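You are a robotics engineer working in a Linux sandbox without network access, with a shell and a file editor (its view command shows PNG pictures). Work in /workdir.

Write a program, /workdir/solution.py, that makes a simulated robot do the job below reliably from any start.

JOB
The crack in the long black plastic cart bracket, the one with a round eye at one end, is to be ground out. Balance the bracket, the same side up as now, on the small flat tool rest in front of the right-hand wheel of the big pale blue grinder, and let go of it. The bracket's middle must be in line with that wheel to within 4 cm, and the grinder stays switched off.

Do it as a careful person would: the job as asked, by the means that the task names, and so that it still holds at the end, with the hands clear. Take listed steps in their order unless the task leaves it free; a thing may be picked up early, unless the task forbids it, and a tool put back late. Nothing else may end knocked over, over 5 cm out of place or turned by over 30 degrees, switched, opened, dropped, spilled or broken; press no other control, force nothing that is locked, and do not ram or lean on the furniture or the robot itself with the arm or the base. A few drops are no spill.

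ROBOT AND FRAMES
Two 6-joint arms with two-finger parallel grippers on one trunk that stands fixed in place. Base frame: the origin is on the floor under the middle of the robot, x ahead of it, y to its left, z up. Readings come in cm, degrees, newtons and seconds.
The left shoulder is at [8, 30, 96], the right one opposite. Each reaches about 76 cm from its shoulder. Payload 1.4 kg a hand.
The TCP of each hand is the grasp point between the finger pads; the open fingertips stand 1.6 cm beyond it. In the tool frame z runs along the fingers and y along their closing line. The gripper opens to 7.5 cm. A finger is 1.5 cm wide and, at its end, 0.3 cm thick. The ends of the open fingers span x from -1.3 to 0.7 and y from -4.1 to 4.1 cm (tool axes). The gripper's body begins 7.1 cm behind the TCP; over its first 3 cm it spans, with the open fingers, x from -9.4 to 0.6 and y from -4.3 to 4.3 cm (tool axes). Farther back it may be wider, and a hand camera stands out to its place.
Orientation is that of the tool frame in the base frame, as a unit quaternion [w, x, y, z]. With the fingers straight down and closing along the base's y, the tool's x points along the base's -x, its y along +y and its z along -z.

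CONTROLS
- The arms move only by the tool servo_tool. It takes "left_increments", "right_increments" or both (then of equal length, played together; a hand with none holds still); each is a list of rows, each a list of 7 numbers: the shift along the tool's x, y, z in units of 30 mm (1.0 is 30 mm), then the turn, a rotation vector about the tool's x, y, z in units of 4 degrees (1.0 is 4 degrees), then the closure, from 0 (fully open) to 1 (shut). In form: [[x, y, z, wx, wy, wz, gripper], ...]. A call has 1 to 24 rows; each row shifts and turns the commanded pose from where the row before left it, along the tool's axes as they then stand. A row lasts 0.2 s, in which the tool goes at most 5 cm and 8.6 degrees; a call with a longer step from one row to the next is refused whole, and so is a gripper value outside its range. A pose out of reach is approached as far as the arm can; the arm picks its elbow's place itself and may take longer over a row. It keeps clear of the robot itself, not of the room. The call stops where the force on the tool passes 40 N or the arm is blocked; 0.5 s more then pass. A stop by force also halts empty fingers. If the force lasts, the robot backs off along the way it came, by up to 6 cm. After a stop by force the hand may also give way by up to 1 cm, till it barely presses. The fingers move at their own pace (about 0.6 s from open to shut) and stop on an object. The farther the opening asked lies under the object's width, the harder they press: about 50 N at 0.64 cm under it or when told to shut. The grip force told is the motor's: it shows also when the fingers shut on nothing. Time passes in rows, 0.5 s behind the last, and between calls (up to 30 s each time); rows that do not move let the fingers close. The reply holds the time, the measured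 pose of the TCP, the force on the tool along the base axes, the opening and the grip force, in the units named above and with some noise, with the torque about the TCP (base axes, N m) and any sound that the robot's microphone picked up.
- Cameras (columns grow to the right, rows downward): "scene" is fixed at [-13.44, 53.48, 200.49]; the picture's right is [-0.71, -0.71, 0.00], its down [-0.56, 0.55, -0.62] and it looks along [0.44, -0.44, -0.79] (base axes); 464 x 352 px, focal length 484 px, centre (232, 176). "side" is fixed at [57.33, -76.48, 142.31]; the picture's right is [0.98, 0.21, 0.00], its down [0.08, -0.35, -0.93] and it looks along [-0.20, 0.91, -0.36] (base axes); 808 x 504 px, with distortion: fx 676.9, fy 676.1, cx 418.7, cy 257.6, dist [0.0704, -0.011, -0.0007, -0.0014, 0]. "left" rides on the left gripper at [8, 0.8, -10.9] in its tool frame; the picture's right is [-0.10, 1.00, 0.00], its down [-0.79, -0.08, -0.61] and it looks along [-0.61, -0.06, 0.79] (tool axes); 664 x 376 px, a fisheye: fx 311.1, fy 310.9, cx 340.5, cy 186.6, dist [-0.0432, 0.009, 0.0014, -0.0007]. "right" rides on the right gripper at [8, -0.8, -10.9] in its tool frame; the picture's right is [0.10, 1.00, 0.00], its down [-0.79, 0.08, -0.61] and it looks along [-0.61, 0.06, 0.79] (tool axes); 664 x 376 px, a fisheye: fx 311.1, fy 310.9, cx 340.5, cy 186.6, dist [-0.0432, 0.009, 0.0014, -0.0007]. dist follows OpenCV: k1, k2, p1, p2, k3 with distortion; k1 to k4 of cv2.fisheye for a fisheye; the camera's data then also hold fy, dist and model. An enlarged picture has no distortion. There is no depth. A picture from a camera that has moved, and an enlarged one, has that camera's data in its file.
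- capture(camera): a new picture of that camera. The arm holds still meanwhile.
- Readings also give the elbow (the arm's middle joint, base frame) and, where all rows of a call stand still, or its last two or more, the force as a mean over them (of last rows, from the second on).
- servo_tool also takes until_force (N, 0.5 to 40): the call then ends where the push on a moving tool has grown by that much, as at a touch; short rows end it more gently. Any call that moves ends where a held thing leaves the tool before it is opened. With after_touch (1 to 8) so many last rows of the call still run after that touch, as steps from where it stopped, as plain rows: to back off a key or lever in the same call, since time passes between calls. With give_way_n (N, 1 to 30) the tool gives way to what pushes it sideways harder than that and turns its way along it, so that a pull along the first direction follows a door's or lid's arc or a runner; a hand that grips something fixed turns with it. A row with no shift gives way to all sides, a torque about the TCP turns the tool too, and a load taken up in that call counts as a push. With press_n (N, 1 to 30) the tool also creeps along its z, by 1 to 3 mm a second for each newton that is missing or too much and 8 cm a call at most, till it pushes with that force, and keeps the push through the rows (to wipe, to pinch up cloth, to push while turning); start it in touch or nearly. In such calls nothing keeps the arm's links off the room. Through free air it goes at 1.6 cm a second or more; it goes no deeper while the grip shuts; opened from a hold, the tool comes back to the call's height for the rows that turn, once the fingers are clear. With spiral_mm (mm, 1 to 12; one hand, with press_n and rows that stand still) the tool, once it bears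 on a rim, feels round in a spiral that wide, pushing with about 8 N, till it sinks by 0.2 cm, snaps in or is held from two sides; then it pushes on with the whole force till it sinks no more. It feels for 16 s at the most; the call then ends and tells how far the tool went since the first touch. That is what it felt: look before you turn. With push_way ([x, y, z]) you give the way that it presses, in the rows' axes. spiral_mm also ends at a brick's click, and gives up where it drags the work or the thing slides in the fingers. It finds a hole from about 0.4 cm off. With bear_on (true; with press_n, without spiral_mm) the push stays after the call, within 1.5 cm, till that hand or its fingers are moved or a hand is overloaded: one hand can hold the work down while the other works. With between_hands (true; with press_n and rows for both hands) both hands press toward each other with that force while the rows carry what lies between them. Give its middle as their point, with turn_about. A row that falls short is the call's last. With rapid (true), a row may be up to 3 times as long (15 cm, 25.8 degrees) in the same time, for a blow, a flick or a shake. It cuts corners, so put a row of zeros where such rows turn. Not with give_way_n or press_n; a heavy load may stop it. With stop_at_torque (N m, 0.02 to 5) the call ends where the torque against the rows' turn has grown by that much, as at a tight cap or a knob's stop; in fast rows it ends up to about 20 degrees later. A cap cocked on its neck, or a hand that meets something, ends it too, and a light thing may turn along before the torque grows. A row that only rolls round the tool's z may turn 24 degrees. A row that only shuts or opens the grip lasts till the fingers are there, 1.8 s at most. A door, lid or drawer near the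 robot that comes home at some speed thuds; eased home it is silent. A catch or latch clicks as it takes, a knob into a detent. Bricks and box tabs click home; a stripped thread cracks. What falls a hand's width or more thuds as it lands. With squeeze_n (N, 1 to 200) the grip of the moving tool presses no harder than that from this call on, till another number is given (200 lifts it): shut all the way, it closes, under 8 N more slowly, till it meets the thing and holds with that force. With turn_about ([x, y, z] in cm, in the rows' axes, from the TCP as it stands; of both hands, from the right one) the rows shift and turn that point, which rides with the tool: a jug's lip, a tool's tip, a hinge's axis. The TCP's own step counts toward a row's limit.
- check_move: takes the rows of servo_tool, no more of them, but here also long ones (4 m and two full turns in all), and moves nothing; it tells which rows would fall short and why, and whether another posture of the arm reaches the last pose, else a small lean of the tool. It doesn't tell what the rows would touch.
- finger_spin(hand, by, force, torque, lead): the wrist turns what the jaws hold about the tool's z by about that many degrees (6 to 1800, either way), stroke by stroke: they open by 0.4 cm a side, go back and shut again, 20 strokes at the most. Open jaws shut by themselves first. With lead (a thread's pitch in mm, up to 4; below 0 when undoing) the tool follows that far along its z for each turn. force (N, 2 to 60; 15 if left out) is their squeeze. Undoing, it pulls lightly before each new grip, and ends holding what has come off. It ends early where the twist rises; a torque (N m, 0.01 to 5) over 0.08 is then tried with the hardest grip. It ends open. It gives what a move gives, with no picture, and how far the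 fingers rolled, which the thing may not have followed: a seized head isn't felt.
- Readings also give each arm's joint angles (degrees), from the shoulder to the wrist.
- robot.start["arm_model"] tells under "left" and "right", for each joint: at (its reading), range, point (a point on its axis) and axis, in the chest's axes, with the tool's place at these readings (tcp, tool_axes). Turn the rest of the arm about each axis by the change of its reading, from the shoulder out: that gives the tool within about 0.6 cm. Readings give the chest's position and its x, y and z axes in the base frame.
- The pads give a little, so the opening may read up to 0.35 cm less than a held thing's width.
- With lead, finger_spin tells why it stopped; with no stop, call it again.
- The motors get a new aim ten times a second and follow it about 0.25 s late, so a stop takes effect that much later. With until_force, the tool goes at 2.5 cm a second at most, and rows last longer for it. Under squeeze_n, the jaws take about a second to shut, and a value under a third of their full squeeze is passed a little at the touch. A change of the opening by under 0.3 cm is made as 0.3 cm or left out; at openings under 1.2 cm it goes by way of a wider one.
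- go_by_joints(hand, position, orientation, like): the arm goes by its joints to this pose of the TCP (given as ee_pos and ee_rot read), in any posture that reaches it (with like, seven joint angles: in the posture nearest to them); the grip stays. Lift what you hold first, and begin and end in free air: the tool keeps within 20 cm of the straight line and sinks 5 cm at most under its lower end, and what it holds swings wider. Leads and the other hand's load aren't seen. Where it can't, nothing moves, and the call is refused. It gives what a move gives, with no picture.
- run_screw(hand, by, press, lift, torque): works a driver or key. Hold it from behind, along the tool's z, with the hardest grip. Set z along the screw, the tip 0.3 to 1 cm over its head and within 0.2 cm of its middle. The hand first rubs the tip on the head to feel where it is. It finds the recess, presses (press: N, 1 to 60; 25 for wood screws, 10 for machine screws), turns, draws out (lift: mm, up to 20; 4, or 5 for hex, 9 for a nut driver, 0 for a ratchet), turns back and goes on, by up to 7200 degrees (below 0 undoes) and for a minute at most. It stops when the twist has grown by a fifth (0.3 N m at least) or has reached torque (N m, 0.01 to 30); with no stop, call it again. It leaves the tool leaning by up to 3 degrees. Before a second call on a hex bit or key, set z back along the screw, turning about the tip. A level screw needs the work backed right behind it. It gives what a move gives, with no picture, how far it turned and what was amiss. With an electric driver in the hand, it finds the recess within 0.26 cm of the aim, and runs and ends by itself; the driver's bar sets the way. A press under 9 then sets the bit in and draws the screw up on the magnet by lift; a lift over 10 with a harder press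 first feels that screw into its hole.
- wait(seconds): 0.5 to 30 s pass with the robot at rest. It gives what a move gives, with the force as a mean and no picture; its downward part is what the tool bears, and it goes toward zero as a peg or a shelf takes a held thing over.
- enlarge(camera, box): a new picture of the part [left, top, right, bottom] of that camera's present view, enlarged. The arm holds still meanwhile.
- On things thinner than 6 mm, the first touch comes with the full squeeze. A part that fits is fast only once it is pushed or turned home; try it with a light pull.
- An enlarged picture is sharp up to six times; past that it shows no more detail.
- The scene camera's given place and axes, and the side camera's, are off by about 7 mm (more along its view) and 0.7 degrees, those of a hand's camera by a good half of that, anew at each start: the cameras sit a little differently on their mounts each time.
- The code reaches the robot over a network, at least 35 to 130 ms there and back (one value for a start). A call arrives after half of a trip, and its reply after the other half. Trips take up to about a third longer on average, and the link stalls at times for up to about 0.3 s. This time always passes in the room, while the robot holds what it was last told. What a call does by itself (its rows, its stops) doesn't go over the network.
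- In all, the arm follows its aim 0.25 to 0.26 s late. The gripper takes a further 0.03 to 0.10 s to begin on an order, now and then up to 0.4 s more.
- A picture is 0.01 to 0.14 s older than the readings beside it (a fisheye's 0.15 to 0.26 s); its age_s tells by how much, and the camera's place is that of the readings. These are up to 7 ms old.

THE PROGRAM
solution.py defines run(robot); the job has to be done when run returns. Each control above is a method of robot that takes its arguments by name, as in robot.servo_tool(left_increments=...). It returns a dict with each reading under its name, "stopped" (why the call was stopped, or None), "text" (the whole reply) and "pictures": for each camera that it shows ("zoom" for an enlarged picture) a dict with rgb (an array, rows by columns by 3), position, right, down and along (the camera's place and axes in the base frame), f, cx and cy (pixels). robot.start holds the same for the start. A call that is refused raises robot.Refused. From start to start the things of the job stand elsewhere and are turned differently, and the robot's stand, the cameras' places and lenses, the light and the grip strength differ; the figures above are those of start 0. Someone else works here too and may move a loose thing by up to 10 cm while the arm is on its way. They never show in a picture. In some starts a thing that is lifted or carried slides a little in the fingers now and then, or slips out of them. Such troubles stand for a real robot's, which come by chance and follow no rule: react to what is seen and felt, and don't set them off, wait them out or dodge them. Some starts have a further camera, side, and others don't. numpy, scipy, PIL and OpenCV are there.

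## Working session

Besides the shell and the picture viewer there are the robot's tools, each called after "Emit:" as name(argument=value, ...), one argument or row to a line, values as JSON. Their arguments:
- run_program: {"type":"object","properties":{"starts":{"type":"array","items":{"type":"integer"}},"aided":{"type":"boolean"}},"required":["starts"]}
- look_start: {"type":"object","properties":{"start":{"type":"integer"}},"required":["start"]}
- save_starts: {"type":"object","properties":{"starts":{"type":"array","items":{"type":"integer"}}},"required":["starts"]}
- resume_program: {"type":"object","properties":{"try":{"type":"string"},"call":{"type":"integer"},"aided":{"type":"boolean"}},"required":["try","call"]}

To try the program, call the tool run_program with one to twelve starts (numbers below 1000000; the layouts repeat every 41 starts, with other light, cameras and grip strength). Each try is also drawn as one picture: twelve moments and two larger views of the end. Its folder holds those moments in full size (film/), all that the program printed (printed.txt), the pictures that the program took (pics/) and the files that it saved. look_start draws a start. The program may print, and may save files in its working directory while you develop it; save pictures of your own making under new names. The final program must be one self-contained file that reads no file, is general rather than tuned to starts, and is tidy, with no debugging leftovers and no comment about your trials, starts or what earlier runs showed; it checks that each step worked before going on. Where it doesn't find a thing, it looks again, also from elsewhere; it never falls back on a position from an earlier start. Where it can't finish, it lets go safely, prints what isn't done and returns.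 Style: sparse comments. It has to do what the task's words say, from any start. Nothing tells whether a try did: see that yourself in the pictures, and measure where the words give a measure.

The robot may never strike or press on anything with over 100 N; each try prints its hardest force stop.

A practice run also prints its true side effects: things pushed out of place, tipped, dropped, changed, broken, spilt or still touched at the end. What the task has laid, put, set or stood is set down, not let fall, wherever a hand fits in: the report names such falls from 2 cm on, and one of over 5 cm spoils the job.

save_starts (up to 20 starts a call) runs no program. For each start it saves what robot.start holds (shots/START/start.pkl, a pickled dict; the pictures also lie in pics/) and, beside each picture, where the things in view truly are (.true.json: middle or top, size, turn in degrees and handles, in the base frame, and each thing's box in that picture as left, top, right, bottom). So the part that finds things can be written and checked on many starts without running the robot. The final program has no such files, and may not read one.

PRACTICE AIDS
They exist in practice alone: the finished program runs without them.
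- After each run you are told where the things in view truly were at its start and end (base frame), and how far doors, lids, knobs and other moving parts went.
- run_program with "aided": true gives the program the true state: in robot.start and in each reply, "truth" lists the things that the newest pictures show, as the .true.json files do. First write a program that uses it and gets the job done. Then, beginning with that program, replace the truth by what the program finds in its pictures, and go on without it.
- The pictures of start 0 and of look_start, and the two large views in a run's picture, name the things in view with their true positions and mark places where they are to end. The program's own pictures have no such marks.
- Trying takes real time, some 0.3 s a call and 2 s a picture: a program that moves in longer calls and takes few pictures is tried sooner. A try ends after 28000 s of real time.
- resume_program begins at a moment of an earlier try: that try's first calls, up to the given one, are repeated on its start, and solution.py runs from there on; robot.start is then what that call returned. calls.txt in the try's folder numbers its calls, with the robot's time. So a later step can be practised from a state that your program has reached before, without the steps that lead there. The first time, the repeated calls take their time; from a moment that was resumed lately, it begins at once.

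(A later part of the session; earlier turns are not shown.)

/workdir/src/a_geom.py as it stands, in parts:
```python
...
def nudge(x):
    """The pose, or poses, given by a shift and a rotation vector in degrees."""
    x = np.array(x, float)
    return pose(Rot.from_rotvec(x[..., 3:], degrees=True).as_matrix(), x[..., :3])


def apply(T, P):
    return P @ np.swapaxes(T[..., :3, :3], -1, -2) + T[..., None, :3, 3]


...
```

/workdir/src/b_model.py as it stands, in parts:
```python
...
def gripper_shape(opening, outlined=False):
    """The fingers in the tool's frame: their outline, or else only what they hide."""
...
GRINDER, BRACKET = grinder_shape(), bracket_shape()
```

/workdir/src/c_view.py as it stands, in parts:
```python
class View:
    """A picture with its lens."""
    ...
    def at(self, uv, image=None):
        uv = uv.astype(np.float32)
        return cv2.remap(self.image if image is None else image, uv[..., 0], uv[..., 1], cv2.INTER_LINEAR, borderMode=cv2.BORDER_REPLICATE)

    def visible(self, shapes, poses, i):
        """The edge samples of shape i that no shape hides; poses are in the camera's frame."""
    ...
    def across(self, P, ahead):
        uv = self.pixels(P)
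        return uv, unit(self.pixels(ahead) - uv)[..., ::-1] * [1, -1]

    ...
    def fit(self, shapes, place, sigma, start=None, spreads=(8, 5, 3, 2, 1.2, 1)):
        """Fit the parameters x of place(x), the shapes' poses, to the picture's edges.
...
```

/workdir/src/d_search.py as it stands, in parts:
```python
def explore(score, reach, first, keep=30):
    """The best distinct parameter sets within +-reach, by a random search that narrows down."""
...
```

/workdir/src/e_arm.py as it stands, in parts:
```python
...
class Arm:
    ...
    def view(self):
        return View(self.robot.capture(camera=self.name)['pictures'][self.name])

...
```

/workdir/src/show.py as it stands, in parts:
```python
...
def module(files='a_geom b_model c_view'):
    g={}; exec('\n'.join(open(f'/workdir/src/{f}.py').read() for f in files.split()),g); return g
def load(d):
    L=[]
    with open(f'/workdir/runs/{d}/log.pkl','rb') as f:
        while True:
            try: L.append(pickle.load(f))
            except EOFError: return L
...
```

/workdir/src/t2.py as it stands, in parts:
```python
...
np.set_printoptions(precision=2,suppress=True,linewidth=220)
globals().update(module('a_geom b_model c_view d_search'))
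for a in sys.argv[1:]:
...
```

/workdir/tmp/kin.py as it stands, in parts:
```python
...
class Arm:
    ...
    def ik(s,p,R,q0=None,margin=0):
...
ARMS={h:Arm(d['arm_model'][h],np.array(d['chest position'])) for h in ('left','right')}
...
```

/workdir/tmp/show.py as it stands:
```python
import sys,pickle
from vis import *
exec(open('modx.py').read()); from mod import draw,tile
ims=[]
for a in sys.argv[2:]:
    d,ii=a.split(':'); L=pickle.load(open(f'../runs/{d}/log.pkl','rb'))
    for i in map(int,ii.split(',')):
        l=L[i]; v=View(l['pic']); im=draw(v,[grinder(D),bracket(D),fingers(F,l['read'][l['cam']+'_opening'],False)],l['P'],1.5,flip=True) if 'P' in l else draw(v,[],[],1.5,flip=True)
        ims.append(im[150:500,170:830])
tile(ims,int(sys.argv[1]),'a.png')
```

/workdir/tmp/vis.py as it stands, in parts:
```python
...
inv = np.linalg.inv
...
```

View /workdir/tmp/a.png

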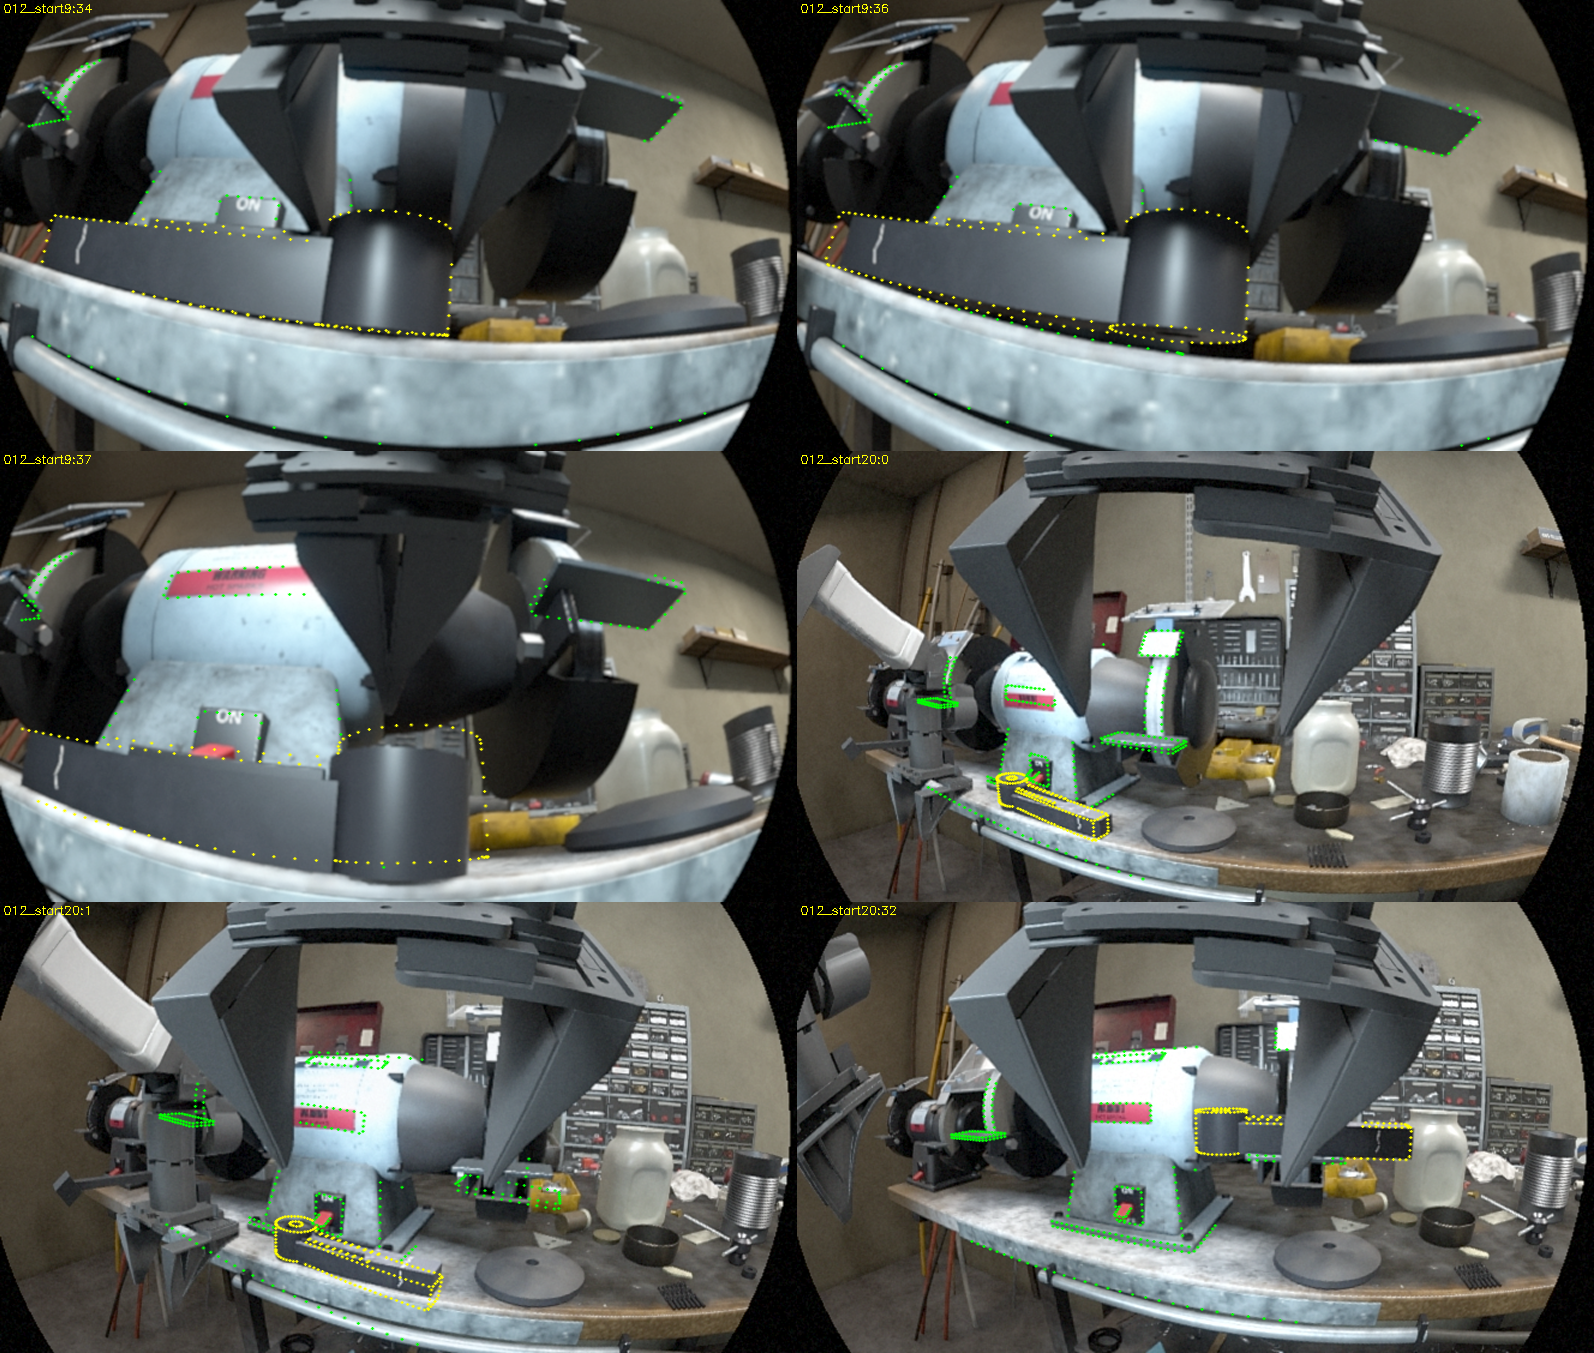

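```bash
cd /workdir/src; cat > t3.py <<'E'
from show import *
import glob,os
np.set_printoptions(precision=1,suppress=True,linewidth=220)
globals().update(module())
for d in sorted(glob.glob('../runs/01[12]*')):
    d=os.path.basename(d); L=load(d); out=[]
    for i,l in enumerate(L):
        if l['stack'][0] in('locate','survey'):
            T=inv(l['P'][0])@l['mount']; R=l['base']@l['reading']
            out.append('%d%s%s %s %s %.2f'%(i,l['cam'][0],l['stack'][0][0],Rot.from_matrix(T[:3,:3]@R[:3,:3].T).as_rotvec(degrees=True),(T-R)[:3,3],l['found'][0]))
    print(d,' | '.join(out))
E
python3 t3.py; grep -n "check_move" -r /workdir/tmp/*.py /workdir/runs/*/solution.py | head -5; for s in 3 7 23; do echo $s; grep -E "bring|set_do" ../runs/012_start$s/notes.txt | cut -c1-150; done
```

```text
011_start0 0rs [ 0.7 -1.  -0.8] [-0.3  0.3  0.6] 0.75 | 1ls [-1.9  2.   1.7] [-0.3  0.3 -0.2] 0.75 | 36rs [ 0.6 -1.7 -1. ] [-0.5  0.4  0.3] 0.75
011_start9 0rs [-1.9 -0.9 -2. ] [-0.1 -0.3 -0.3] 0.73
012_start15 0rl [-4.1 -0.4  2.4] [-0.4  0.1 -0.4] 0.77 | 1rs [-3.9 -0.9  2.6] [-0.5 -0.  -0.7] 0.77 | 2ll [0.  0.7 2.3] [-0.1  0.9 -0.3] 0.78 | 3ls [-0.2  1.7  2. ] [-0.1  0.5 -0.3] 0.76 | 31rs [-3.9 -0.4  2.6] [-0.2 -0.1 -0.4] 0.75
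012_start20 0rl [ 2.7 -1.7  1.5] [0.5 0.6 2.2] 0.58 | 1rs [ 0.8 -1.7  2.9] [0.4 1.2 1.7] 0.53 | 2ll [ 2.   3.  -0.1] [ 0.1  1.1 -0.9] 0.77 | 3ls [-0.1  3.8 -0.4] [-0.   0.3 -1.1] 0.78 | 32rs [ 5.7 -0.8 -0.7] [-1.   1.2  0.8] 0.77
012_start23 0rl [ 0.1  0.7 -0.9] [-0.2  0.   0. ] 0.75 | 1rs [ 0.1  0.6 -0.6] [-0.2 -0.2 -0. ] 0.72 | 2ll [ 0.5  2.7 -1.3] [-0.2 -0.  -0.6] 0.73 | 3ls [-0.5  2.4 -1.9] [-0.2 -0.1 -0.3] 0.74 | 34rs [-0.3  0.4 -0.8] [-0.4 -0.  -0. ] 0.76
012_start3 0rl [ 1.2 -3.1  2.4] [-0.6  0.9  1.3] 0.74 | 1rs [ 2.3 -1.6  2.4] [-1.  1.  1.] 0.72 | 19rs [ 2.2 -2.2  2.7] [-1.1  1.1  0.9] 0.72 | 49rs [ 2.3 -1.9  2.3] [-1.  1.  1.] 0.72
012_start7 0rl [-1.9  1.8  0.2] [ 0.7 -0.3 -1.1] 0.66 | 1rs [-2.1  0.8  0. ] [ 0.6 -0.6 -1.4] 0.65 | 29rs [-2.2  1.  -0.4] [ 0.3 -0.4 -1.3] 0.66
012_start9 0rl [-1.7  0.1 -2.1] [-0.1 -0.1 -0.3] 0.74 | 1rs [-1.9 -0.5 -2. ] [ 0.  -0.2 -0.5] 0.73 | 21rs [-1.8 -0.3 -1.6] [ 0.  -0.1 -0.5] 0.73
/workdir/runs/005_start1/solution.py:23:    r = robot.check_move(left_increments=[[0,0,-10,0,0,0,0]]*2)
3
14 r bring t35 [0.74 0.6 ] tip [0.02 0.64 3.05] mid [-13.32  -7.61   1.85] ypr 90 -0 0 o4.7 TRUE [-13.6  -7.6   1.9] 90 1  dx0.1/0.7
15 r bring t37 [0.75 0.64] tip [-0.01  0.7   3.07] mid [-13.54  -3.25   1.88] ypr 90 -0 -1 o4.7 TRUE [-13.8  -3.3   2. ] 90 1  dx0.0/0.7
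16 r set_do t44 [0.7  0.61] tip [0.12 0.76 3.22] mid [-13.59  -3.24   1.9 ] ypr 90 0 0 o6.3 TRUE [-13.8  -3.1   1.9] 90 0  dx0.3/0.7
33 r bring t84 [0.73 0.69] tip [0.03 0.36 2.72] mid [-14.14  -3.1    1.86] ypr 90 -0 -1 o4.7 TRUE [-13.7  -2.9   1.9] 90 0  dx0.4/1.5
34 r bring t85 [0.75 0.71] tip [0.06 0.3  2.67] mid [-13.93  -3.04   1.9 ] ypr 90 -0 -1 o4.7 TRUE [-13.7  -2.9   1.9] 90 1  dx0.3/1.0
35 r bring t87 [0.73 0.71] tip [0.06 0.62 2.88] mid [-13.81  -2.93   2.02] ypr 89 -1 2 o4.7 TRUE [-13.6  -2.8   2.2] 90 4  dx0.2/0.6
36 r bring t88 [0.75 0.71] tip [0.04 0.7  2.9 ] mid [-13.54  -2.77   2.23] ypr 90 -2 0 o4.7 TRUE [-13.6  -3.    2.4] 91 4  dx0.6/1.5
37 r bring t90 [0.77 0.72] tip [0.04 0.66 2.84] mid [-13.72  -3.16   3.27] ypr 90 -1 0 o4.7 TRUE [-13.7  -3.1   3.4] 92 4  dx0.4/0.8
38 r bring t94 [0.81 0.72] tip [0.   0.28 2.69] mid [-13.69  -3.24  16.88] ypr 92 -1 0 o4.7 TRUE [-13.8  -3.3  16.9] 91 3  dx0.3/0.7
39 r bring t99 [0.81 0.72] tip [0.   0.19 2.66] mid [-13.85 -22.2   17.22] ypr 90 1 0 o4.7 TRUE [-13.9 -22.1  17.2] 89 3  dx0.6/0.9
40 r bring t101 [0.83 0.72] tip [-0.03  0.18  2.67] mid [-13.13 -21.92  17.18] ypr 90 1 -1 o4.7 TRUE [-13.2 -21.9  17.1] 90 2  dx0.1/0.2
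41 r bring t102 [0.82 0.72] tip [-0.02  0.18  2.66] mid [-12.63 -21.64  16.33] ypr 90 0 -1 o4.7 TRUE [-12.9 -21.8  16.3] 90 2  dx0.3/0.5
42 r bring t104 [0.81 0.75] tip [-0.02  0.17  2.66] mid [-12.82 -21.77  15.7 ] ypr 90 -0 -0 o4.7 TRUE [-13.1 -21.9  15.7] 90 3  dx0.0/0.1
43 r bring t105 [0.8  0.72] tip [-0.02  0.19  2.66] mid [-12.84 -21.69  15.5 ] ypr 90 -0 -0 o4.7 TRUE [-13.1 -21.9  15.5] 90 3  dx0.2/0.3
44 r bring t107 [0.8  0.72] tip [-0.04  0.16  2.66] mid [-12.81 -21.88  15.44] ypr 89 0 -0 o4.7 TRUE [-12.9 -22.1  15.4] 89 2  dx0.3/0.7
45 r bring t108 [0.82 0.74] tip [-0.02  0.18  2.66] mid [-12.94 -22.21  15.49] ypr 90 1 -1 o4.7 TRUE [-12.7 -22.1  15.4] 90 2  dx0.4/0.3
46 r set_do t115 [0.8  0.72] tip [0.08 0.56 3.24] mid [-12.87 -22.11  15.2 ] ypr 89 -0 -0 o6.3 TRUE [-12.8 -22.1  15.3] 90 0  dx0.3/0.7
7
11 r bring t33 [0.57 0.69] tip [0.17 0.21 2.78] mid [-12.81   2.92   1.87] ypr 89 -0 -1 o4.7 TRUE [-13.    2.8   1.9] 88 0  dx0.8/1.6
12 r bring t35 [0.6  0.69] tip [0.17 0.34 2.82] mid [-13.61   2.55   1.93] ypr 90 -0 -1 o4.7 TRUE [-13.7   2.6   2. ] 89 2  dx0.3/0.3
13 r bring t37 [0.6  0.68] tip [0.18 0.44 2.97] mid [-14.21  -2.42   2.13] ypr 91 -2 4 o4.7 TRUE [-14.4  -2.5   2.3] 90 5  dx0.5/1.1
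14 r bring t39 [0.68 0.67] tip [0.16 0.48 2.98] mid [-14.26  -3.05   2.11] ypr 92 -2 2 o4.7 TRUE [-14.1  -3.1   2.3] 90 3  dx0.1/0.6
15 r bring t41 [0.71 0.7 ] tip [0.16 0.43 2.99] mid [-13.28  -3.63   3.16] ypr 89 -1 1 o4.7 TRUE [-13.3  -3.6   3.3] 87 1  dx0.2/0.2
16 r bring t42 [0.71 0.63] tip [0.16 0.44 2.98] mid [-13.24  -3.18   3.69] ypr 89 -0 -0 o4.7 TRUE [-13.2  -3.2   3.8] 88 0  dx0.1/0.1
17 r bring t46 [0.81 0.67] tip [0.17 0.41 2.97] mid [-13.44  -3.07  17.34] ypr 88 1 -0 o4.7 TRUE [-13.5  -3.1  17.3] 88 1  dx0.5/1.0
18 r bring t52 [0.81 0.7 ] tip [0.14 0.41 2.97] mid [-13.76 -21.11  16.19] ypr 90 2 2 o4.7 TRUE [-14.2 -21.4  16.3] 90 2  dx0.4/1.4
19 r bring t54 [0.81 0.69] tip [0.13 0.39 2.95] mid [-14.   -21.89  17.11] ypr 90 0 0 o4.7 TRUE [-14.  -22.   17.2] 90 0  dx0.6/1.0
20 r bring t56 [0.8 0.7] tip [0.15 0.41 2.96] mid [-13.32 -22.28  17.07] ypr 89 1 -0 o4.7 TRUE [-13.3 -22.4  17.1] 90 1  dx0.1/0.3
21 r bring t57 [0.78 0.69] tip [0.16 0.4  2.95] mid [-12.83 -21.8   16.5 ] ypr 90 0 -0 o4.7 TRUE [-12.8 -21.9  16.5] 91 1  dx0.2/0.3
22 r bring t59 [0.8 0.7] tip [0.14 0.39 2.96] mid [-12.69 -21.84  16.69] ypr 90 0 -1 o4.7 TRUE [-12.6 -21.9  16.7] 91 1  dx0.2/0.4
23 r bring t61 [0.79 0.67] tip [0.14 0.4  2.96] mid [-12.86 -21.92  15.82] ypr 90 -0 -0 o4.7 TRUE [-12.8 -22.   15.8] 91 1  dx0.1/0.5
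24 r bring t62 [0.78 0.68] tip [0.15 0.38 2.95] mid [-13.34 -22.13  15.57] ypr 90 -1 0 o4.7 TRUE [-12.8 -22.   15.6] 91 1  dx0.6/0.7
25 r bring t64 [0.76 0.67] tip [0.15 0.39 2.92] mid [-12.93 -21.86  15.24] ypr 90 0 -1 o4.7 TRUE [-12.5 -21.7  15.3] 91 1  dx0.2/0.6
26 r set_do t71 [0.75 0.71] tip [0.38 0.9  4.  ] mid [-12.85 -21.83  15.2 ] ypr 90 0 0 o6.3 TRUE [-12.5 -21.7  15.3] 91 0  dx0.2/0.3
23
16 l bring t47 [0.74 0.72] tip [-0.04  0.08  2.6 ] mid [-13.01  -6.46   1.86] ypr -90 -0 -0 o4.7 TRUE [-13.4  -6.5   1.9] -89 0  dx0.3/0.6
17 l bring t48 [0.73 0.68] tip [-0.04  0.25  2.64] mid [-13.88  -6.32   1.88] ypr -90 -0 0 o4.7 TRUE [-14.1  -6.4   2. ] -89 1  dx0.1/0.1
18 l bring t50 [0.72 0.61] tip [-0.05  0.67  2.82] mid [-14.51  -5.35   1.8 ] ypr -89 -1 1 o4.7 TRUE [-14.7  -5.5   2.1] -89 3  dx0.3/0.7
19 l bring t52 [0.69 0.66] tip [-0.07  1.05  2.9 ] mid [-14.4   -4.87   2.42] ypr -89 -1 -3 o4.7 TRUE [-14.2  -4.9   2.6] -90 6  dx0.5/1.4
20 l bring t53 [0.69 0.72] tip [-0.09  1.17  2.49] mid [-13.36  -5.15   4.04] ypr -89 -1 3 o4.7 TRUE [-13.3  -5.2   4.1] -92 3  dx0.5/1.6
21 l bring t55 [0.72 0.72] tip [-0.1   1.26  2.48] mid [-13.49  -5.31   3.88] ypr -90 -0 1 o4.7 TRUE [-13.4  -5.3   3.9] -92 5  dx0.2/0.5
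22 l bring t59 [0.79 0.62] tip [-0.12  1.08  2.74] mid [-13.91  -5.04  15.98] ypr -90 1 -2 o4.7 TRUE [-13.7  -4.9  16. ] -93 7  dx0.5/0.9
23 l bring t61 [0.8  0.65] tip [-0.06  0.97  2.75] mid [-13.45  -4.92  17.4 ] ypr -90 0 -1 o4.7 TRUE [-13.2  -4.7  17.4] -92 6  dx0.1/0.5
24 l bring t66 [0.76 0.67] tip [-0.15  1.    2.82] mid [-13.26 -22.7   18.41] ypr -91 -2 0 o4.7 TRUE [-13.  -22.6  18.5] -93 4  dx0.7/1.1
25 l bring t67 [0.79 0.6 ] tip [-0.15  1.1   2.87] mid [-13.44 -23.27  17.51] ypr -89 -0 -0 o4.7 TRUE [-13.1 -23.2  17.6] -91 3  dx0.0/0.2
26 l bring t69 [0.8  0.61] tip [-0.15  1.2   2.89] mid [-13.21 -23.46  16.63] ypr -89 0 0 o4.7 TRUE [-12.8 -23.3  16.8] -92 3  dx0.3/0.2
27 l bring t71 [0.76 0.64] tip [-0.16  1.24  2.89] mid [-12.94 -23.15  15.64] ypr -90 0 0 o4.7 TRUE [-12.5 -23.   15.8] -93 3  dx0.1/0.2
28 l bring t72 [0.78 0.65] tip [-0.16  1.3   2.91] mid [-12.91 -23.13  15.44] ypr -90 0 1 o4.7 TRUE [-12.5 -23.   15.5] -93 3  dx0.2/0.6
29 l bring t74 [0.77 0.7 ] tip [-0.16  1.3   2.89] mid [-12.83 -23.1   15.37] ypr -90 1 1 o4.7 TRUE [-12.4 -22.9  15.4] -93 3  dx0.0/0.1
30 l bring t75 [0.78 0.69] tip [-0.17  1.29  2.88] mid [-12.77 -23.11  15.37] ypr -90 1 1 o4.7 TRUE [-12.4 -23.   15.4] -93 3  dx0.1/0.2
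31 l set_do t82 [0.77 0.68] tip [0.03 1.39 3.3 ] mid [-12.63 -23.14  15.2 ] ypr -90 -0 -0 o6.3 TRUE [-12.4 -23.   15.3] -93 0  dx0.1/0.4
```

```bash
cd /workdir/src; cat > t4.py <<'E'
from show import *
import glob,os,time
np.set_printoptions(precision=2,suppress=True,linewidth=220)
globals().update(module('a_geom b_model c_view d_search'))
def edge_score(view,poses,outline,w):
    P,along=outline
    uv,n=view.across(apply(poses,P),apply(poses,P+0.05*along))
    c=np.abs(view.at(uv+w*n)-view.at(uv-w*n)).mean(-1)
    t=n[...,::-1]*[1,-1]
    c2=np.abs(view.at(uv+w*t)-view.at(uv-w*t)).mean(-1)
    return (np.maximum(c-c2,0)/(c+0.25)).mean(1)
items=[]
for d in sorted(glob.glob('../runs/012*')):
    d=os.path.basename(d); L=load(d)
    for i,l in enumerate(L):
        if (l['stack'][0] in('locate','survey') or i%12==4) and (d,i) not in (('012_start20',0),('012_start20',1)): items.append((d,i,l))
print(len(items))
rng=np.random.default_rng(1)
res=[]
for d,i,l in items[::2]:
    v=View(l['pic']); S=[GRINDER,gripper_shape(l['opening'])]; G=l['P'][0]; M=l['mount']
    G0=M@nudge(rng.normal(size=6)*([.6]*3+[2.2]*3))@inv(M)@G
    place=lambda x:(nudge(x)@G0,M)
    sig=np.array([.7]*3+[2.]*3)
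    def err(x):
        E=inv(G)@place(x)[0]; return norm(apply(E,np.array([[-12,-22,13],[-12,0,0.]]))-[[-12,-22,13],[-12,0,0]],axis=1).max()
    t=time.time()
    fits=[v.fit(S,place,sig,rng.normal(size=6)*sig*(k>0)) for k in range(10)]
    xa,fa=max(fits,key=lambda f:f[1][0]); na=sum(err(f[0])<.6 for f in fits); ta=time.time()-t; t=time.time()
    P,al=v.visible(S,place(np.zeros(6)),0)
    xs,val=explore(lambda x:edge_score(v,nudge(x)@G0,(P[::2],al[::2]),3),sig*3,4000,10)
    tb=time.time()-t
    fits=[v.fit(S,place,sig,x,spreads=(5,3,2,1.2,1)) for x in xs[:4]]
    xb,fb=max(fits,key=lambda f:f[1][0]); nb=sum(err(f[0])<.6 for f in fits)
    print(d,i,'%.2f | a %.2f e%.1f n%d t%.1f | b %.2f e%.1f n%d t%.1f/%.1f'%(l['found'][0],fa[0],err(xa),na,ta,fb[0],err(xb),nb,tb,time.time()-t))
E
python3 t4.py
```

```text
42
012_start15 0 0.77 | a 0.74 e0.2 n7 t0.2 | b 0.74 e0.2 n4 t0.2/0.3
012_start15 2 0.78 | a 0.74 e0.1 n8 t0.2 | b 0.74 e0.1 n4 t0.2/0.3
012_start15 4 0.78 | a 0.73 e0.0 n6 t0.2 | b 0.73 e0.0 n4 t0.2/0.3
012_start15 28 0.79 | a 0.75 e0.1 n3 t0.2 | b 0.75 e0.1 n4 t0.1/0.1
012_start20 2 0.77 | a 0.75 e0.2 n4 t0.2 | b 0.75 e0.2 n4 t0.2/0.2
012_start20 4 0.78 | a 0.75 e0.0 n3 t0.3 | b 0.74 e0.0 n4 t0.2/0.3
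012_start20 28 0.77 | a 0.72 e0.1 n5 t0.2 | b 0.72 e0.1 n2 t0.1/0.1
012_start23 0 0.75 | a 0.74 e0.3 n7 t0.2 | b 0.74 e0.3 n4 t0.2/0.3
012_start23 2 0.73 | a 0.71 e0.1 n6 t0.2 | b 0.71 e0.1 n4 t0.2/0.3
012_start23 4 0.74 | a 0.70 e0.3 n3 t0.2 | b 0.70 e0.3 n4 t0.2/0.2
012_start23 28 0.78 | a 0.73 e0.0 n2 t0.2 | b 0.73 e0.1 n2 t0.1/0.1
012_start3 0 0.74 | a 0.74 e0.2 n1 t0.2 | b 0.74 e0.2 n4 t0.2/0.3
012_start3 4 0.73 | a 0.63 e0.3 n6 t0.2 | b 0.63 e0.3 n4 t0.1/0.1
012_start3 19 0.72 | a 0.70 e0.3 n4 t0.2 | b 0.69 e0.3 n2 t0.2/0.3
012_start3 40 0.83 | a 0.76 e0.1 n4 t0.2 | b 0.76 e0.1 n4 t0.1/0.1
012_start7 0 0.66 | a 0.60 e1.9 n0 t0.2 | b 0.68 e0.1 n4 t0.2/0.2
012_start7 4 0.63 | a 0.54 e1.0 n2 t0.2 | b 0.52 e1.8 n0 t0.1/0.2
012_start7 28 0.81 | a 0.76 e1.3 n0 t0.1 | b 0.76 e1.3 n0 t0.1/0.1
012_start9 0 0.74 | a 0.70 e0.0 n6 t0.2 | b 0.70 e0.0 n4 t0.2/0.3
012_start9 4 0.69 | a 0.62 e0.6 n3 t0.2 | b 0.62 e0.6 n1 t0.1/0.2
012_start9 21 0.73 | a 0.69 e0.2 n1 t0.2 | b 0.69 e0.2 n4 t0.2/0.2
```

```bash
cd /workdir; sed -n 15,30p runs/005_start1/solution.py; cut -c1-900 runs/005_start1/printed.txt | tail -20; ls tmp/*.py; sed -n 1,80p tmp/kin.py
```

```text
    r = robot.enlarge(camera='scene', box=[int(c[0]-58), int(c[1]-44), int(c[0]+58), int(c[1]+44)])
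    print(r['text'], {k: (v if k!='rgb' else v.shape) for k, v in r['pictures']['zoom'].items()})
    c = proj(sc, [48, -8, 101])
    r = robot.enlarge(camera='scene', box=[int(c[0]-58), int(c[1]-44), int(c[0]+58), int(c[1]+44)])
    r = robot.servo_tool(left_increments=[[0,0,-1,0,0,0,0]]*8, right_increments=[[0.3,0,-1,0,0,0,0]]*8)
    print(r['text'], r['pictures'].keys())
    r = robot.servo_tool(left_increments=[[0,0,0,0,0,0,0]]*2, right_increments=[[0,0,0,0,0,0,0]]*2)
    print(r['text'], r['pictures'].keys())
    r = robot.check_move(left_increments=[[0,0,-10,0,0,0,0]]*2)
    print(r)
    r = robot.capture(camera='right')
    print(r['text'], r['pictures'].keys())
    r = robot.enlarge(camera='right', box=[232,100,432,300])
    print(r['text'], {k: (v if k!='rgb' else v.shape) for k, v in r['pictures']['zoom'].items()})
    r = robot.enlarge(camera='right', box=[20,20,644,356])
    print(r['text'], {k: (v if k!='rgb' else v.shape) for k, v in r['pictures']['zoom'].items()})
left_finger_force: 0.1
left_joint angles: [-0.7, 4.2, 0.0, 87.8, 87.7, 89.6, -0.5]
left_elbow: [9.9, 29.99, 122.33]
right_ee_pos: [35.51, -30.28, 102.12]
right_ee_rot: [-0.005, 0.0, 1.0, -0.003]
right_contact_force: [-0.1, -0.7, -1.5]
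right_mean force: [-0.23, -0.19, -2.21]
right_moment: [0.0, -0.03, 0.0]
right_opening: 7.5
right_finger_force: 0.1
right_joint angles: [-0.3, 16.2, 0.0, 76.7, 87.6, 90.3, -0.4]
right_elbow: [15.41, -30.1, 121.31]
left joints allow a turn about the tool's z of: [90.0, -100.0]
right joints allow a turn about the tool's z of: [120.0, -120.0]
chest position: [-0.01, 0.0, 96.0]
chest axes: [[1.0, 0.0, 0.0], [0.0, 1.0, 0.0], [0.0, 0.0, 1.0]] dict_keys([])
{'stopped': None, 'text': 'left hand would fall short: row 1, 2 (row 1: joint 4 at its end (1 is at the shoulder); short by 30.2 cm and 0.0 degrees; no clear posture reaches the last pose from here)', 'left hand would fall short': 'row 1, 2 (row 1: joint 4 at its end (1 is at the shoulder); short by 30.2 cm and 0.0 degrees; no clear posture reaches the last pose from here)', 'truth': [{'name': 'cracked cart bracket', 'centre': [48.7, 15.0, 91.9], 'size': [20.2, 4.8, 3.8], 'yaw': 89.0, 'tilt': 0, 'foot_top_z': [90.0, 93.8]}, {'name': 'drill bit', 'centre': [49.8, -28.1, 90.2], 'size': [5.0, 0.4, 0.4], 'yaw': 6.0, 'tilt': 0, 'foot_top_z': [90.0, 90.4]}, {'name': 'drill bit', 'centre': [50.0, -28.7, 90.2], 'size': [5.2, 0.4, 0.4], 'yaw': 6.0, 'tilt': 0, 'foot_top_z': [90.0, 90.4]}, {'name': 'drill bit', 'centre': [50.1, -29.4, 90.2], 'size': [5.4, 0.4, 0.4], 'yaw': 6.0, 'tilt': 0, 'foot_top
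taken dict_keys(['right'])
3.02 times; it has an f, cx and cy of its own {'position': array([ 27.67, -31.03, 113.24]), 'right': array([-0.0984,  0.9951, -0.0033]), 'down': array([0.793 , 0.0804, 0.6038]), 'along': array([ 0.6012,  0.0568, -0.7971]), 'f': 938.2, 'cx': 362.4, 'cy': 283.6, 'age_s': 0.188, 'rgb': (664, 664, 3)}
0.50 times; it has an f, cx and cy of its own {'position': array([ 27.67, -31.03, 113.24]), 'right': array([-0.0984,  0.9951, -0.0033]), 'down': array([0.793 , 0.0804, 0.6038]), 'along': array([ 0.6012,  0.0568, -0.7971]), 'f': 154.8, 'cx': 331.8, 'cy': 331.8, 'age_s': 0.181, 'rgb': (664, 664, 3)}
tmp/ba.py
tmp/base.py
tmp/c1.py
tmp/c2.py
tmp/c3.py
tmp/col.py
tmp/e2.py
tmp/exp.py
tmp/eye.py
tmp/f1.py
tmp/kin.py
tmp/list.py
tmp/m.py
tmp/mod.py
tmp/modx.py
tmp/mont.py
tmp/o1.py
tmp/o2.py
tmp/reach.py
tmp/s1.py
tmp/s2.py
tmp/s3.py
tmp/show.py
tmp/vis.py
import numpy as np, pickle
from scipy.spatial.transform import Rotation as Rot
from scipy.optimize import least_squares
class Arm:
    def __init__(s, model, chest):
        idx=[0,1,3,4,5,6]
        s.at=np.array(model['at'])[idx]; s.rng=np.array(model['range'])[idx]
        s.pt=np.array(model['point'])[idx]+chest; s.ax=np.array(model['axis'])[idx]; s.ax/=np.linalg.norm(s.ax,axis=1)[:,None]
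        s.tcp=np.array(model['tcp'])+chest; s.R=Rot.from_matrix(np.array(model['tool_axes']).T).as_matrix()
    def fk(s,q,full=False):
        R=np.eye(3); t=np.zeros(3); P=[];A=[];F=[]
        for a,p,d in zip(s.ax,s.pt,np.radians(q-s.at)):
            P.append(R@p+t);A.append(R@a)
            K=np.array([[0,-a[2],a[1]],[a[2],0,-a[0]],[-a[1],a[0],0]])
            r=np.eye(3)+np.sin(d)*K+(1-np.cos(d))*K@K
            t=t+R@(p-r@p); R=R@r; F.append((R,t))
        if full: return R@s.tcp+t,R@s.R,np.array(P),np.array(A),F
        return R@s.tcp+t,R@s.R
    def ik(s,p,R,q0=None,margin=0):
        q=(s.at if q0 is None else q0).copy()
        for it in range(60):
            pp,RR,P,A,F=s.fk(q,True)
            e=np.r_[p-pp,20*Rot.from_matrix(R@RR.T).as_rotvec()]
            if np.abs(e).max()<0.01: break
            J=np.vstack([np.cross(A,pp-P).T,20*A.T])
            dq=np.linalg.solve(J.T@J+1.0*np.eye(6),J.T@e)
            dq*=min(1,0.4/np.abs(dq).max())
            q=np.clip(q+np.degrees(dq),s.rng[:,0]+margin,s.rng[:,1]-margin)
        return q,np.linalg.norm(e)
d=pickle.load(open('/workdir/shots/0/start.pkl','rb'))
ARMS={h:Arm(d['arm_model'][h],np.array(d['chest position'])) for h in ('left','right')}
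def frame(z,y):
    z=np.array(z,float);z/=np.linalg.norm(z);y=np.array(y,float);y-=z*(y@z);y/=np.linalg.norm(y)
    return np.c_[np.cross(y,z),y,z]
if __name__=='__main__':
    np.set_printoptions(precision=1,suppress=True,linewidth=200)
    for hand,p in (('left',[59,8,91.6]),('left',[54,8,91.6]),('right',[59,8,91.6]),('left',[57.7,-12,102.5]),('right',[57.7,-7,102.5]),('right',[52.7,-7,102.5])):
      for sgn in (1,-1):
        print(hand,p,'tool y sign',sgn,' rows: lean about x (z_y), cols: lean about y 0..70')
        for b in range(-60,61,15):
            row=''
            for a in range(0,71,5):
                R=Rot.from_euler('xy',[b,-a],degrees=True).as_matrix()@frame([0,0,-1],[sgn,0,0])
                q,e=ARMS[hand].ik(np.array(p,float),R,margin=2)
                row+=' #' if e<0.1 else ' .'
            print('%4d'%b,row)
```

```bash
cd /workdir/tmp; cat > r2.py <<'E'
from kin import *
def aim(t,a=0): return Rot.from_euler('yz',[180-t,a],degrees=True).as_matrix()
for tilt,z in ((73,92.7),(88,93.0),(73,108)):
  print(tilt,z,'right arm; y from -30 to 30 step 2.5')
  for x in (48,50,53,56,59,61):
    row=''
    for y in np.arange(-30,31,2.5):
        R=aim(tilt); p=np.array([x,y,z])-R@[.75,0,1.35]
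        q,e=ARMS['right'].ik(p,R,margin=1); row+=(' #' if e<.15 else ' .')+('|' if y==0 else '')
    print(x,row)
E
python3 r2.py; cd ..; python3 - <<'E'
import json,glob,numpy as np
rows=set()
for s in range(41):
    for f in glob.glob(f'/workdir/shots/{s}/pics/*scene*.true.json'):
        T=json.load(open(f)); T=T if isinstance(T,list) else T.get('things',T)
        T={t['name']:t for t in T}
        b=T.get('cracked cart bracket'); p=T.get('backing pad')
        if b and p:
            off=np.array(p['centre'])-[58.5,-12.1,91.2]; a=np.radians(b['yaw']); eye=np.array(b['centre'][:2])-7.7*np.array([np.cos(a),np.sin(a)])
            print(s,off.round(0)[:2],'eye base',eye.round(1),'eye G',(eye-off[:2]-[67,14.5]).round(1),'yaw',b['yaw'])
E
```

```text
73 92.7 right arm; y from -30 to 30 step 2.5
48  # # # # # # # # # # # # #| # # # # # # # # # . . .
50  # # # # # # # # # # # # #| # # # # # # # # . . . .
53  # # # # # # # # # # # # #| # # # # # # # # . . . .
56  # # # # # # # # # # # # #| # # # # # # # . . . . .
59  # # # # # # # # # # # # #| # # # # # # . . . . . .
61  # # # # # # # # # # # # #| # # # # # . . . . . . .
88 93.0 right arm; y from -30 to 30 step 2.5
48  # # # # # # # # # # # # #| # # # # # # # # # # . .
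50  # # # # # # # # # # # # #| # # # # # # # # # # . .
53  # # # # # # # # # # # # #| # # # # # # # # # . . .
56  # # # # # # # # # # # # #| # # # # # # # # . . . .
59  # # # # # # # # # # # # #| # # # # # # # . . . . .
61  # # # # # # # # # # # # #| # # # # # # # . . . . .
73 108 right arm; y from -30 to 30 step 2.5
48  # # # # # # # # # # # # #| # # # # # # . . . . . .
50  # # # # # # # # # # # # #| # # # # # # . . . . . .
53  # # # # # # # # # # # # #| # # # # # . . . . . . .
56  # # # # # # # # # # # # #| # # # # . . . . . . . .
59  # # # # # # # # # # # # #| # # # . . . . . . . . .
61  # # # # # # # # # # # # #| # # . . . . . . . . . .
0 [0. 0.] eye base [53.7 13.4] eye G [-13.3  -1.1] yaw -83.0
1 [-5.  0.] eye base [48.6  7.3] eye G [-13.4  -7.2] yaw 89.0
2 [5. 0.] eye base [58.4 16.8] eye G [-13.6   2.3] yaw -90.0
3 [-5.  0.] eye base [50.  -1.1] eye G [-12.  -15.6] yaw 92.0
4 [5. 0.] eye base [59.1  4.9] eye G [-12.9  -9.6] yaw 92.0
5 [ 0. -5.] eye base [54.8 -3.4] eye G [-12.2 -12.9] yaw 89.0
6 [-5.  0.] eye base [49.4 15.3] eye G [-12.6   0.8] yaw -93.0
7 [0. 5.] eye base [54.1 14.7] eye G [-12.9  -4.8] yaw 86.0
8 [0. 0.] eye base [54.7 23.8] eye G [-12.3   9.3] yaw -94.0
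9 [0. 0.] eye base [55.  -1.8] eye G [-12.  -16.3] yaw 88.0
11 [5. 0.] eye base [58.3  2.5] eye G [-13.7 -12. ] yaw 85.0
12 [0. 0.] eye base [54.9  2.5] eye G [-12.1 -12. ] yaw 93.0
13 [-5. -5.] eye base [49.2 12.5] eye G [-12.8   3. ] yaw -87.0
14 [0. 5.] eye base [54.4  6.3] eye G [-12.6 -13.2] yaw 89.0
15 [ 5. -5.] eye base [59.5 13.9] eye G [-12.5   4.4] yaw -94.0
17 [5. 0.] eye base [59.2 16. ] eye G [-12.8   1.5] yaw -87.0
18 [-5.  0.] eye base [48.6 14.1] eye G [-13.4  -0.4] yaw -91.0
19 [0. 0.] eye base [53.8  1.4] eye G [-13.2 -13.1] yaw 89.0
20 [0. 5.] eye base [54.5 20.1] eye G [-12.5   0.6] yaw -94.0
21 [-5.  5.] eye base [49.  20.8] eye G [-13.    1.3] yaw -90.0
22 [5. 0.] eye base [59.  15.8] eye G [-13.    1.3] yaw -90.0
23 [-5.  0.] eye base [49.  15.8] eye G [-13.    1.3] yaw -90.0
24 [ 0. -5.] eye base [54.  10.8] eye G [-13.    1.3] yaw -90.0
25 [0. 0.] eye base [54.  15.8] eye G [-13.    1.3] yaw -90.0
26 [-5.  5.] eye base [49.  20.8] eye G [-13.    1.3] yaw -90.0
27 [5. 0.] eye base [59.  15.8] eye G [-13.    1.3] yaw -90.0
28 [-5.  0.] eye base [49.  15.8] eye G [-13.    1.3] yaw -90.0
29 [ 0. -5.] eye base [54.  10.8] eye G [-13.    1.3] yaw -90.0
30 [0. 0.] eye base [54.  15.8] eye G [-13.    1.3] yaw -90.0
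31 [5. 0.] eye base [59.  15.8] eye G [-13.    1.3] yaw -90.0
32 [-5.  0.] eye base [49.  15.8] eye G [-13.    1.3] yaw -90.0
33 [ 0. -5.] eye base [54.  10.8] eye G [-13.    1.3] yaw -90.0
34 [0. 0.] eye base [54.  15.8] eye G [-13.    1.3] yaw -90.0
35 [ 0. -5.] eye base [54.  10.8] eye G [-13.    1.3] yaw -90.0
36 [0. 0.] eye base [54.  15.8] eye G [-13.    1.3] yaw -90.0
37 [0. 0.] eye base [54.  15.8] eye G [-13.    1.3] yaw -90.0
38 [0. 0.] eye base [54.  15.8] eye G [-13.    1.3] yaw -90.0
39 [0. 0.] eye base [54.  15.8] eye G [-13.    1.3] yaw -90.0
40 [0. 0.] eye base [54.  15.8] eye G [-13.    1.3] yaw -90.0
```

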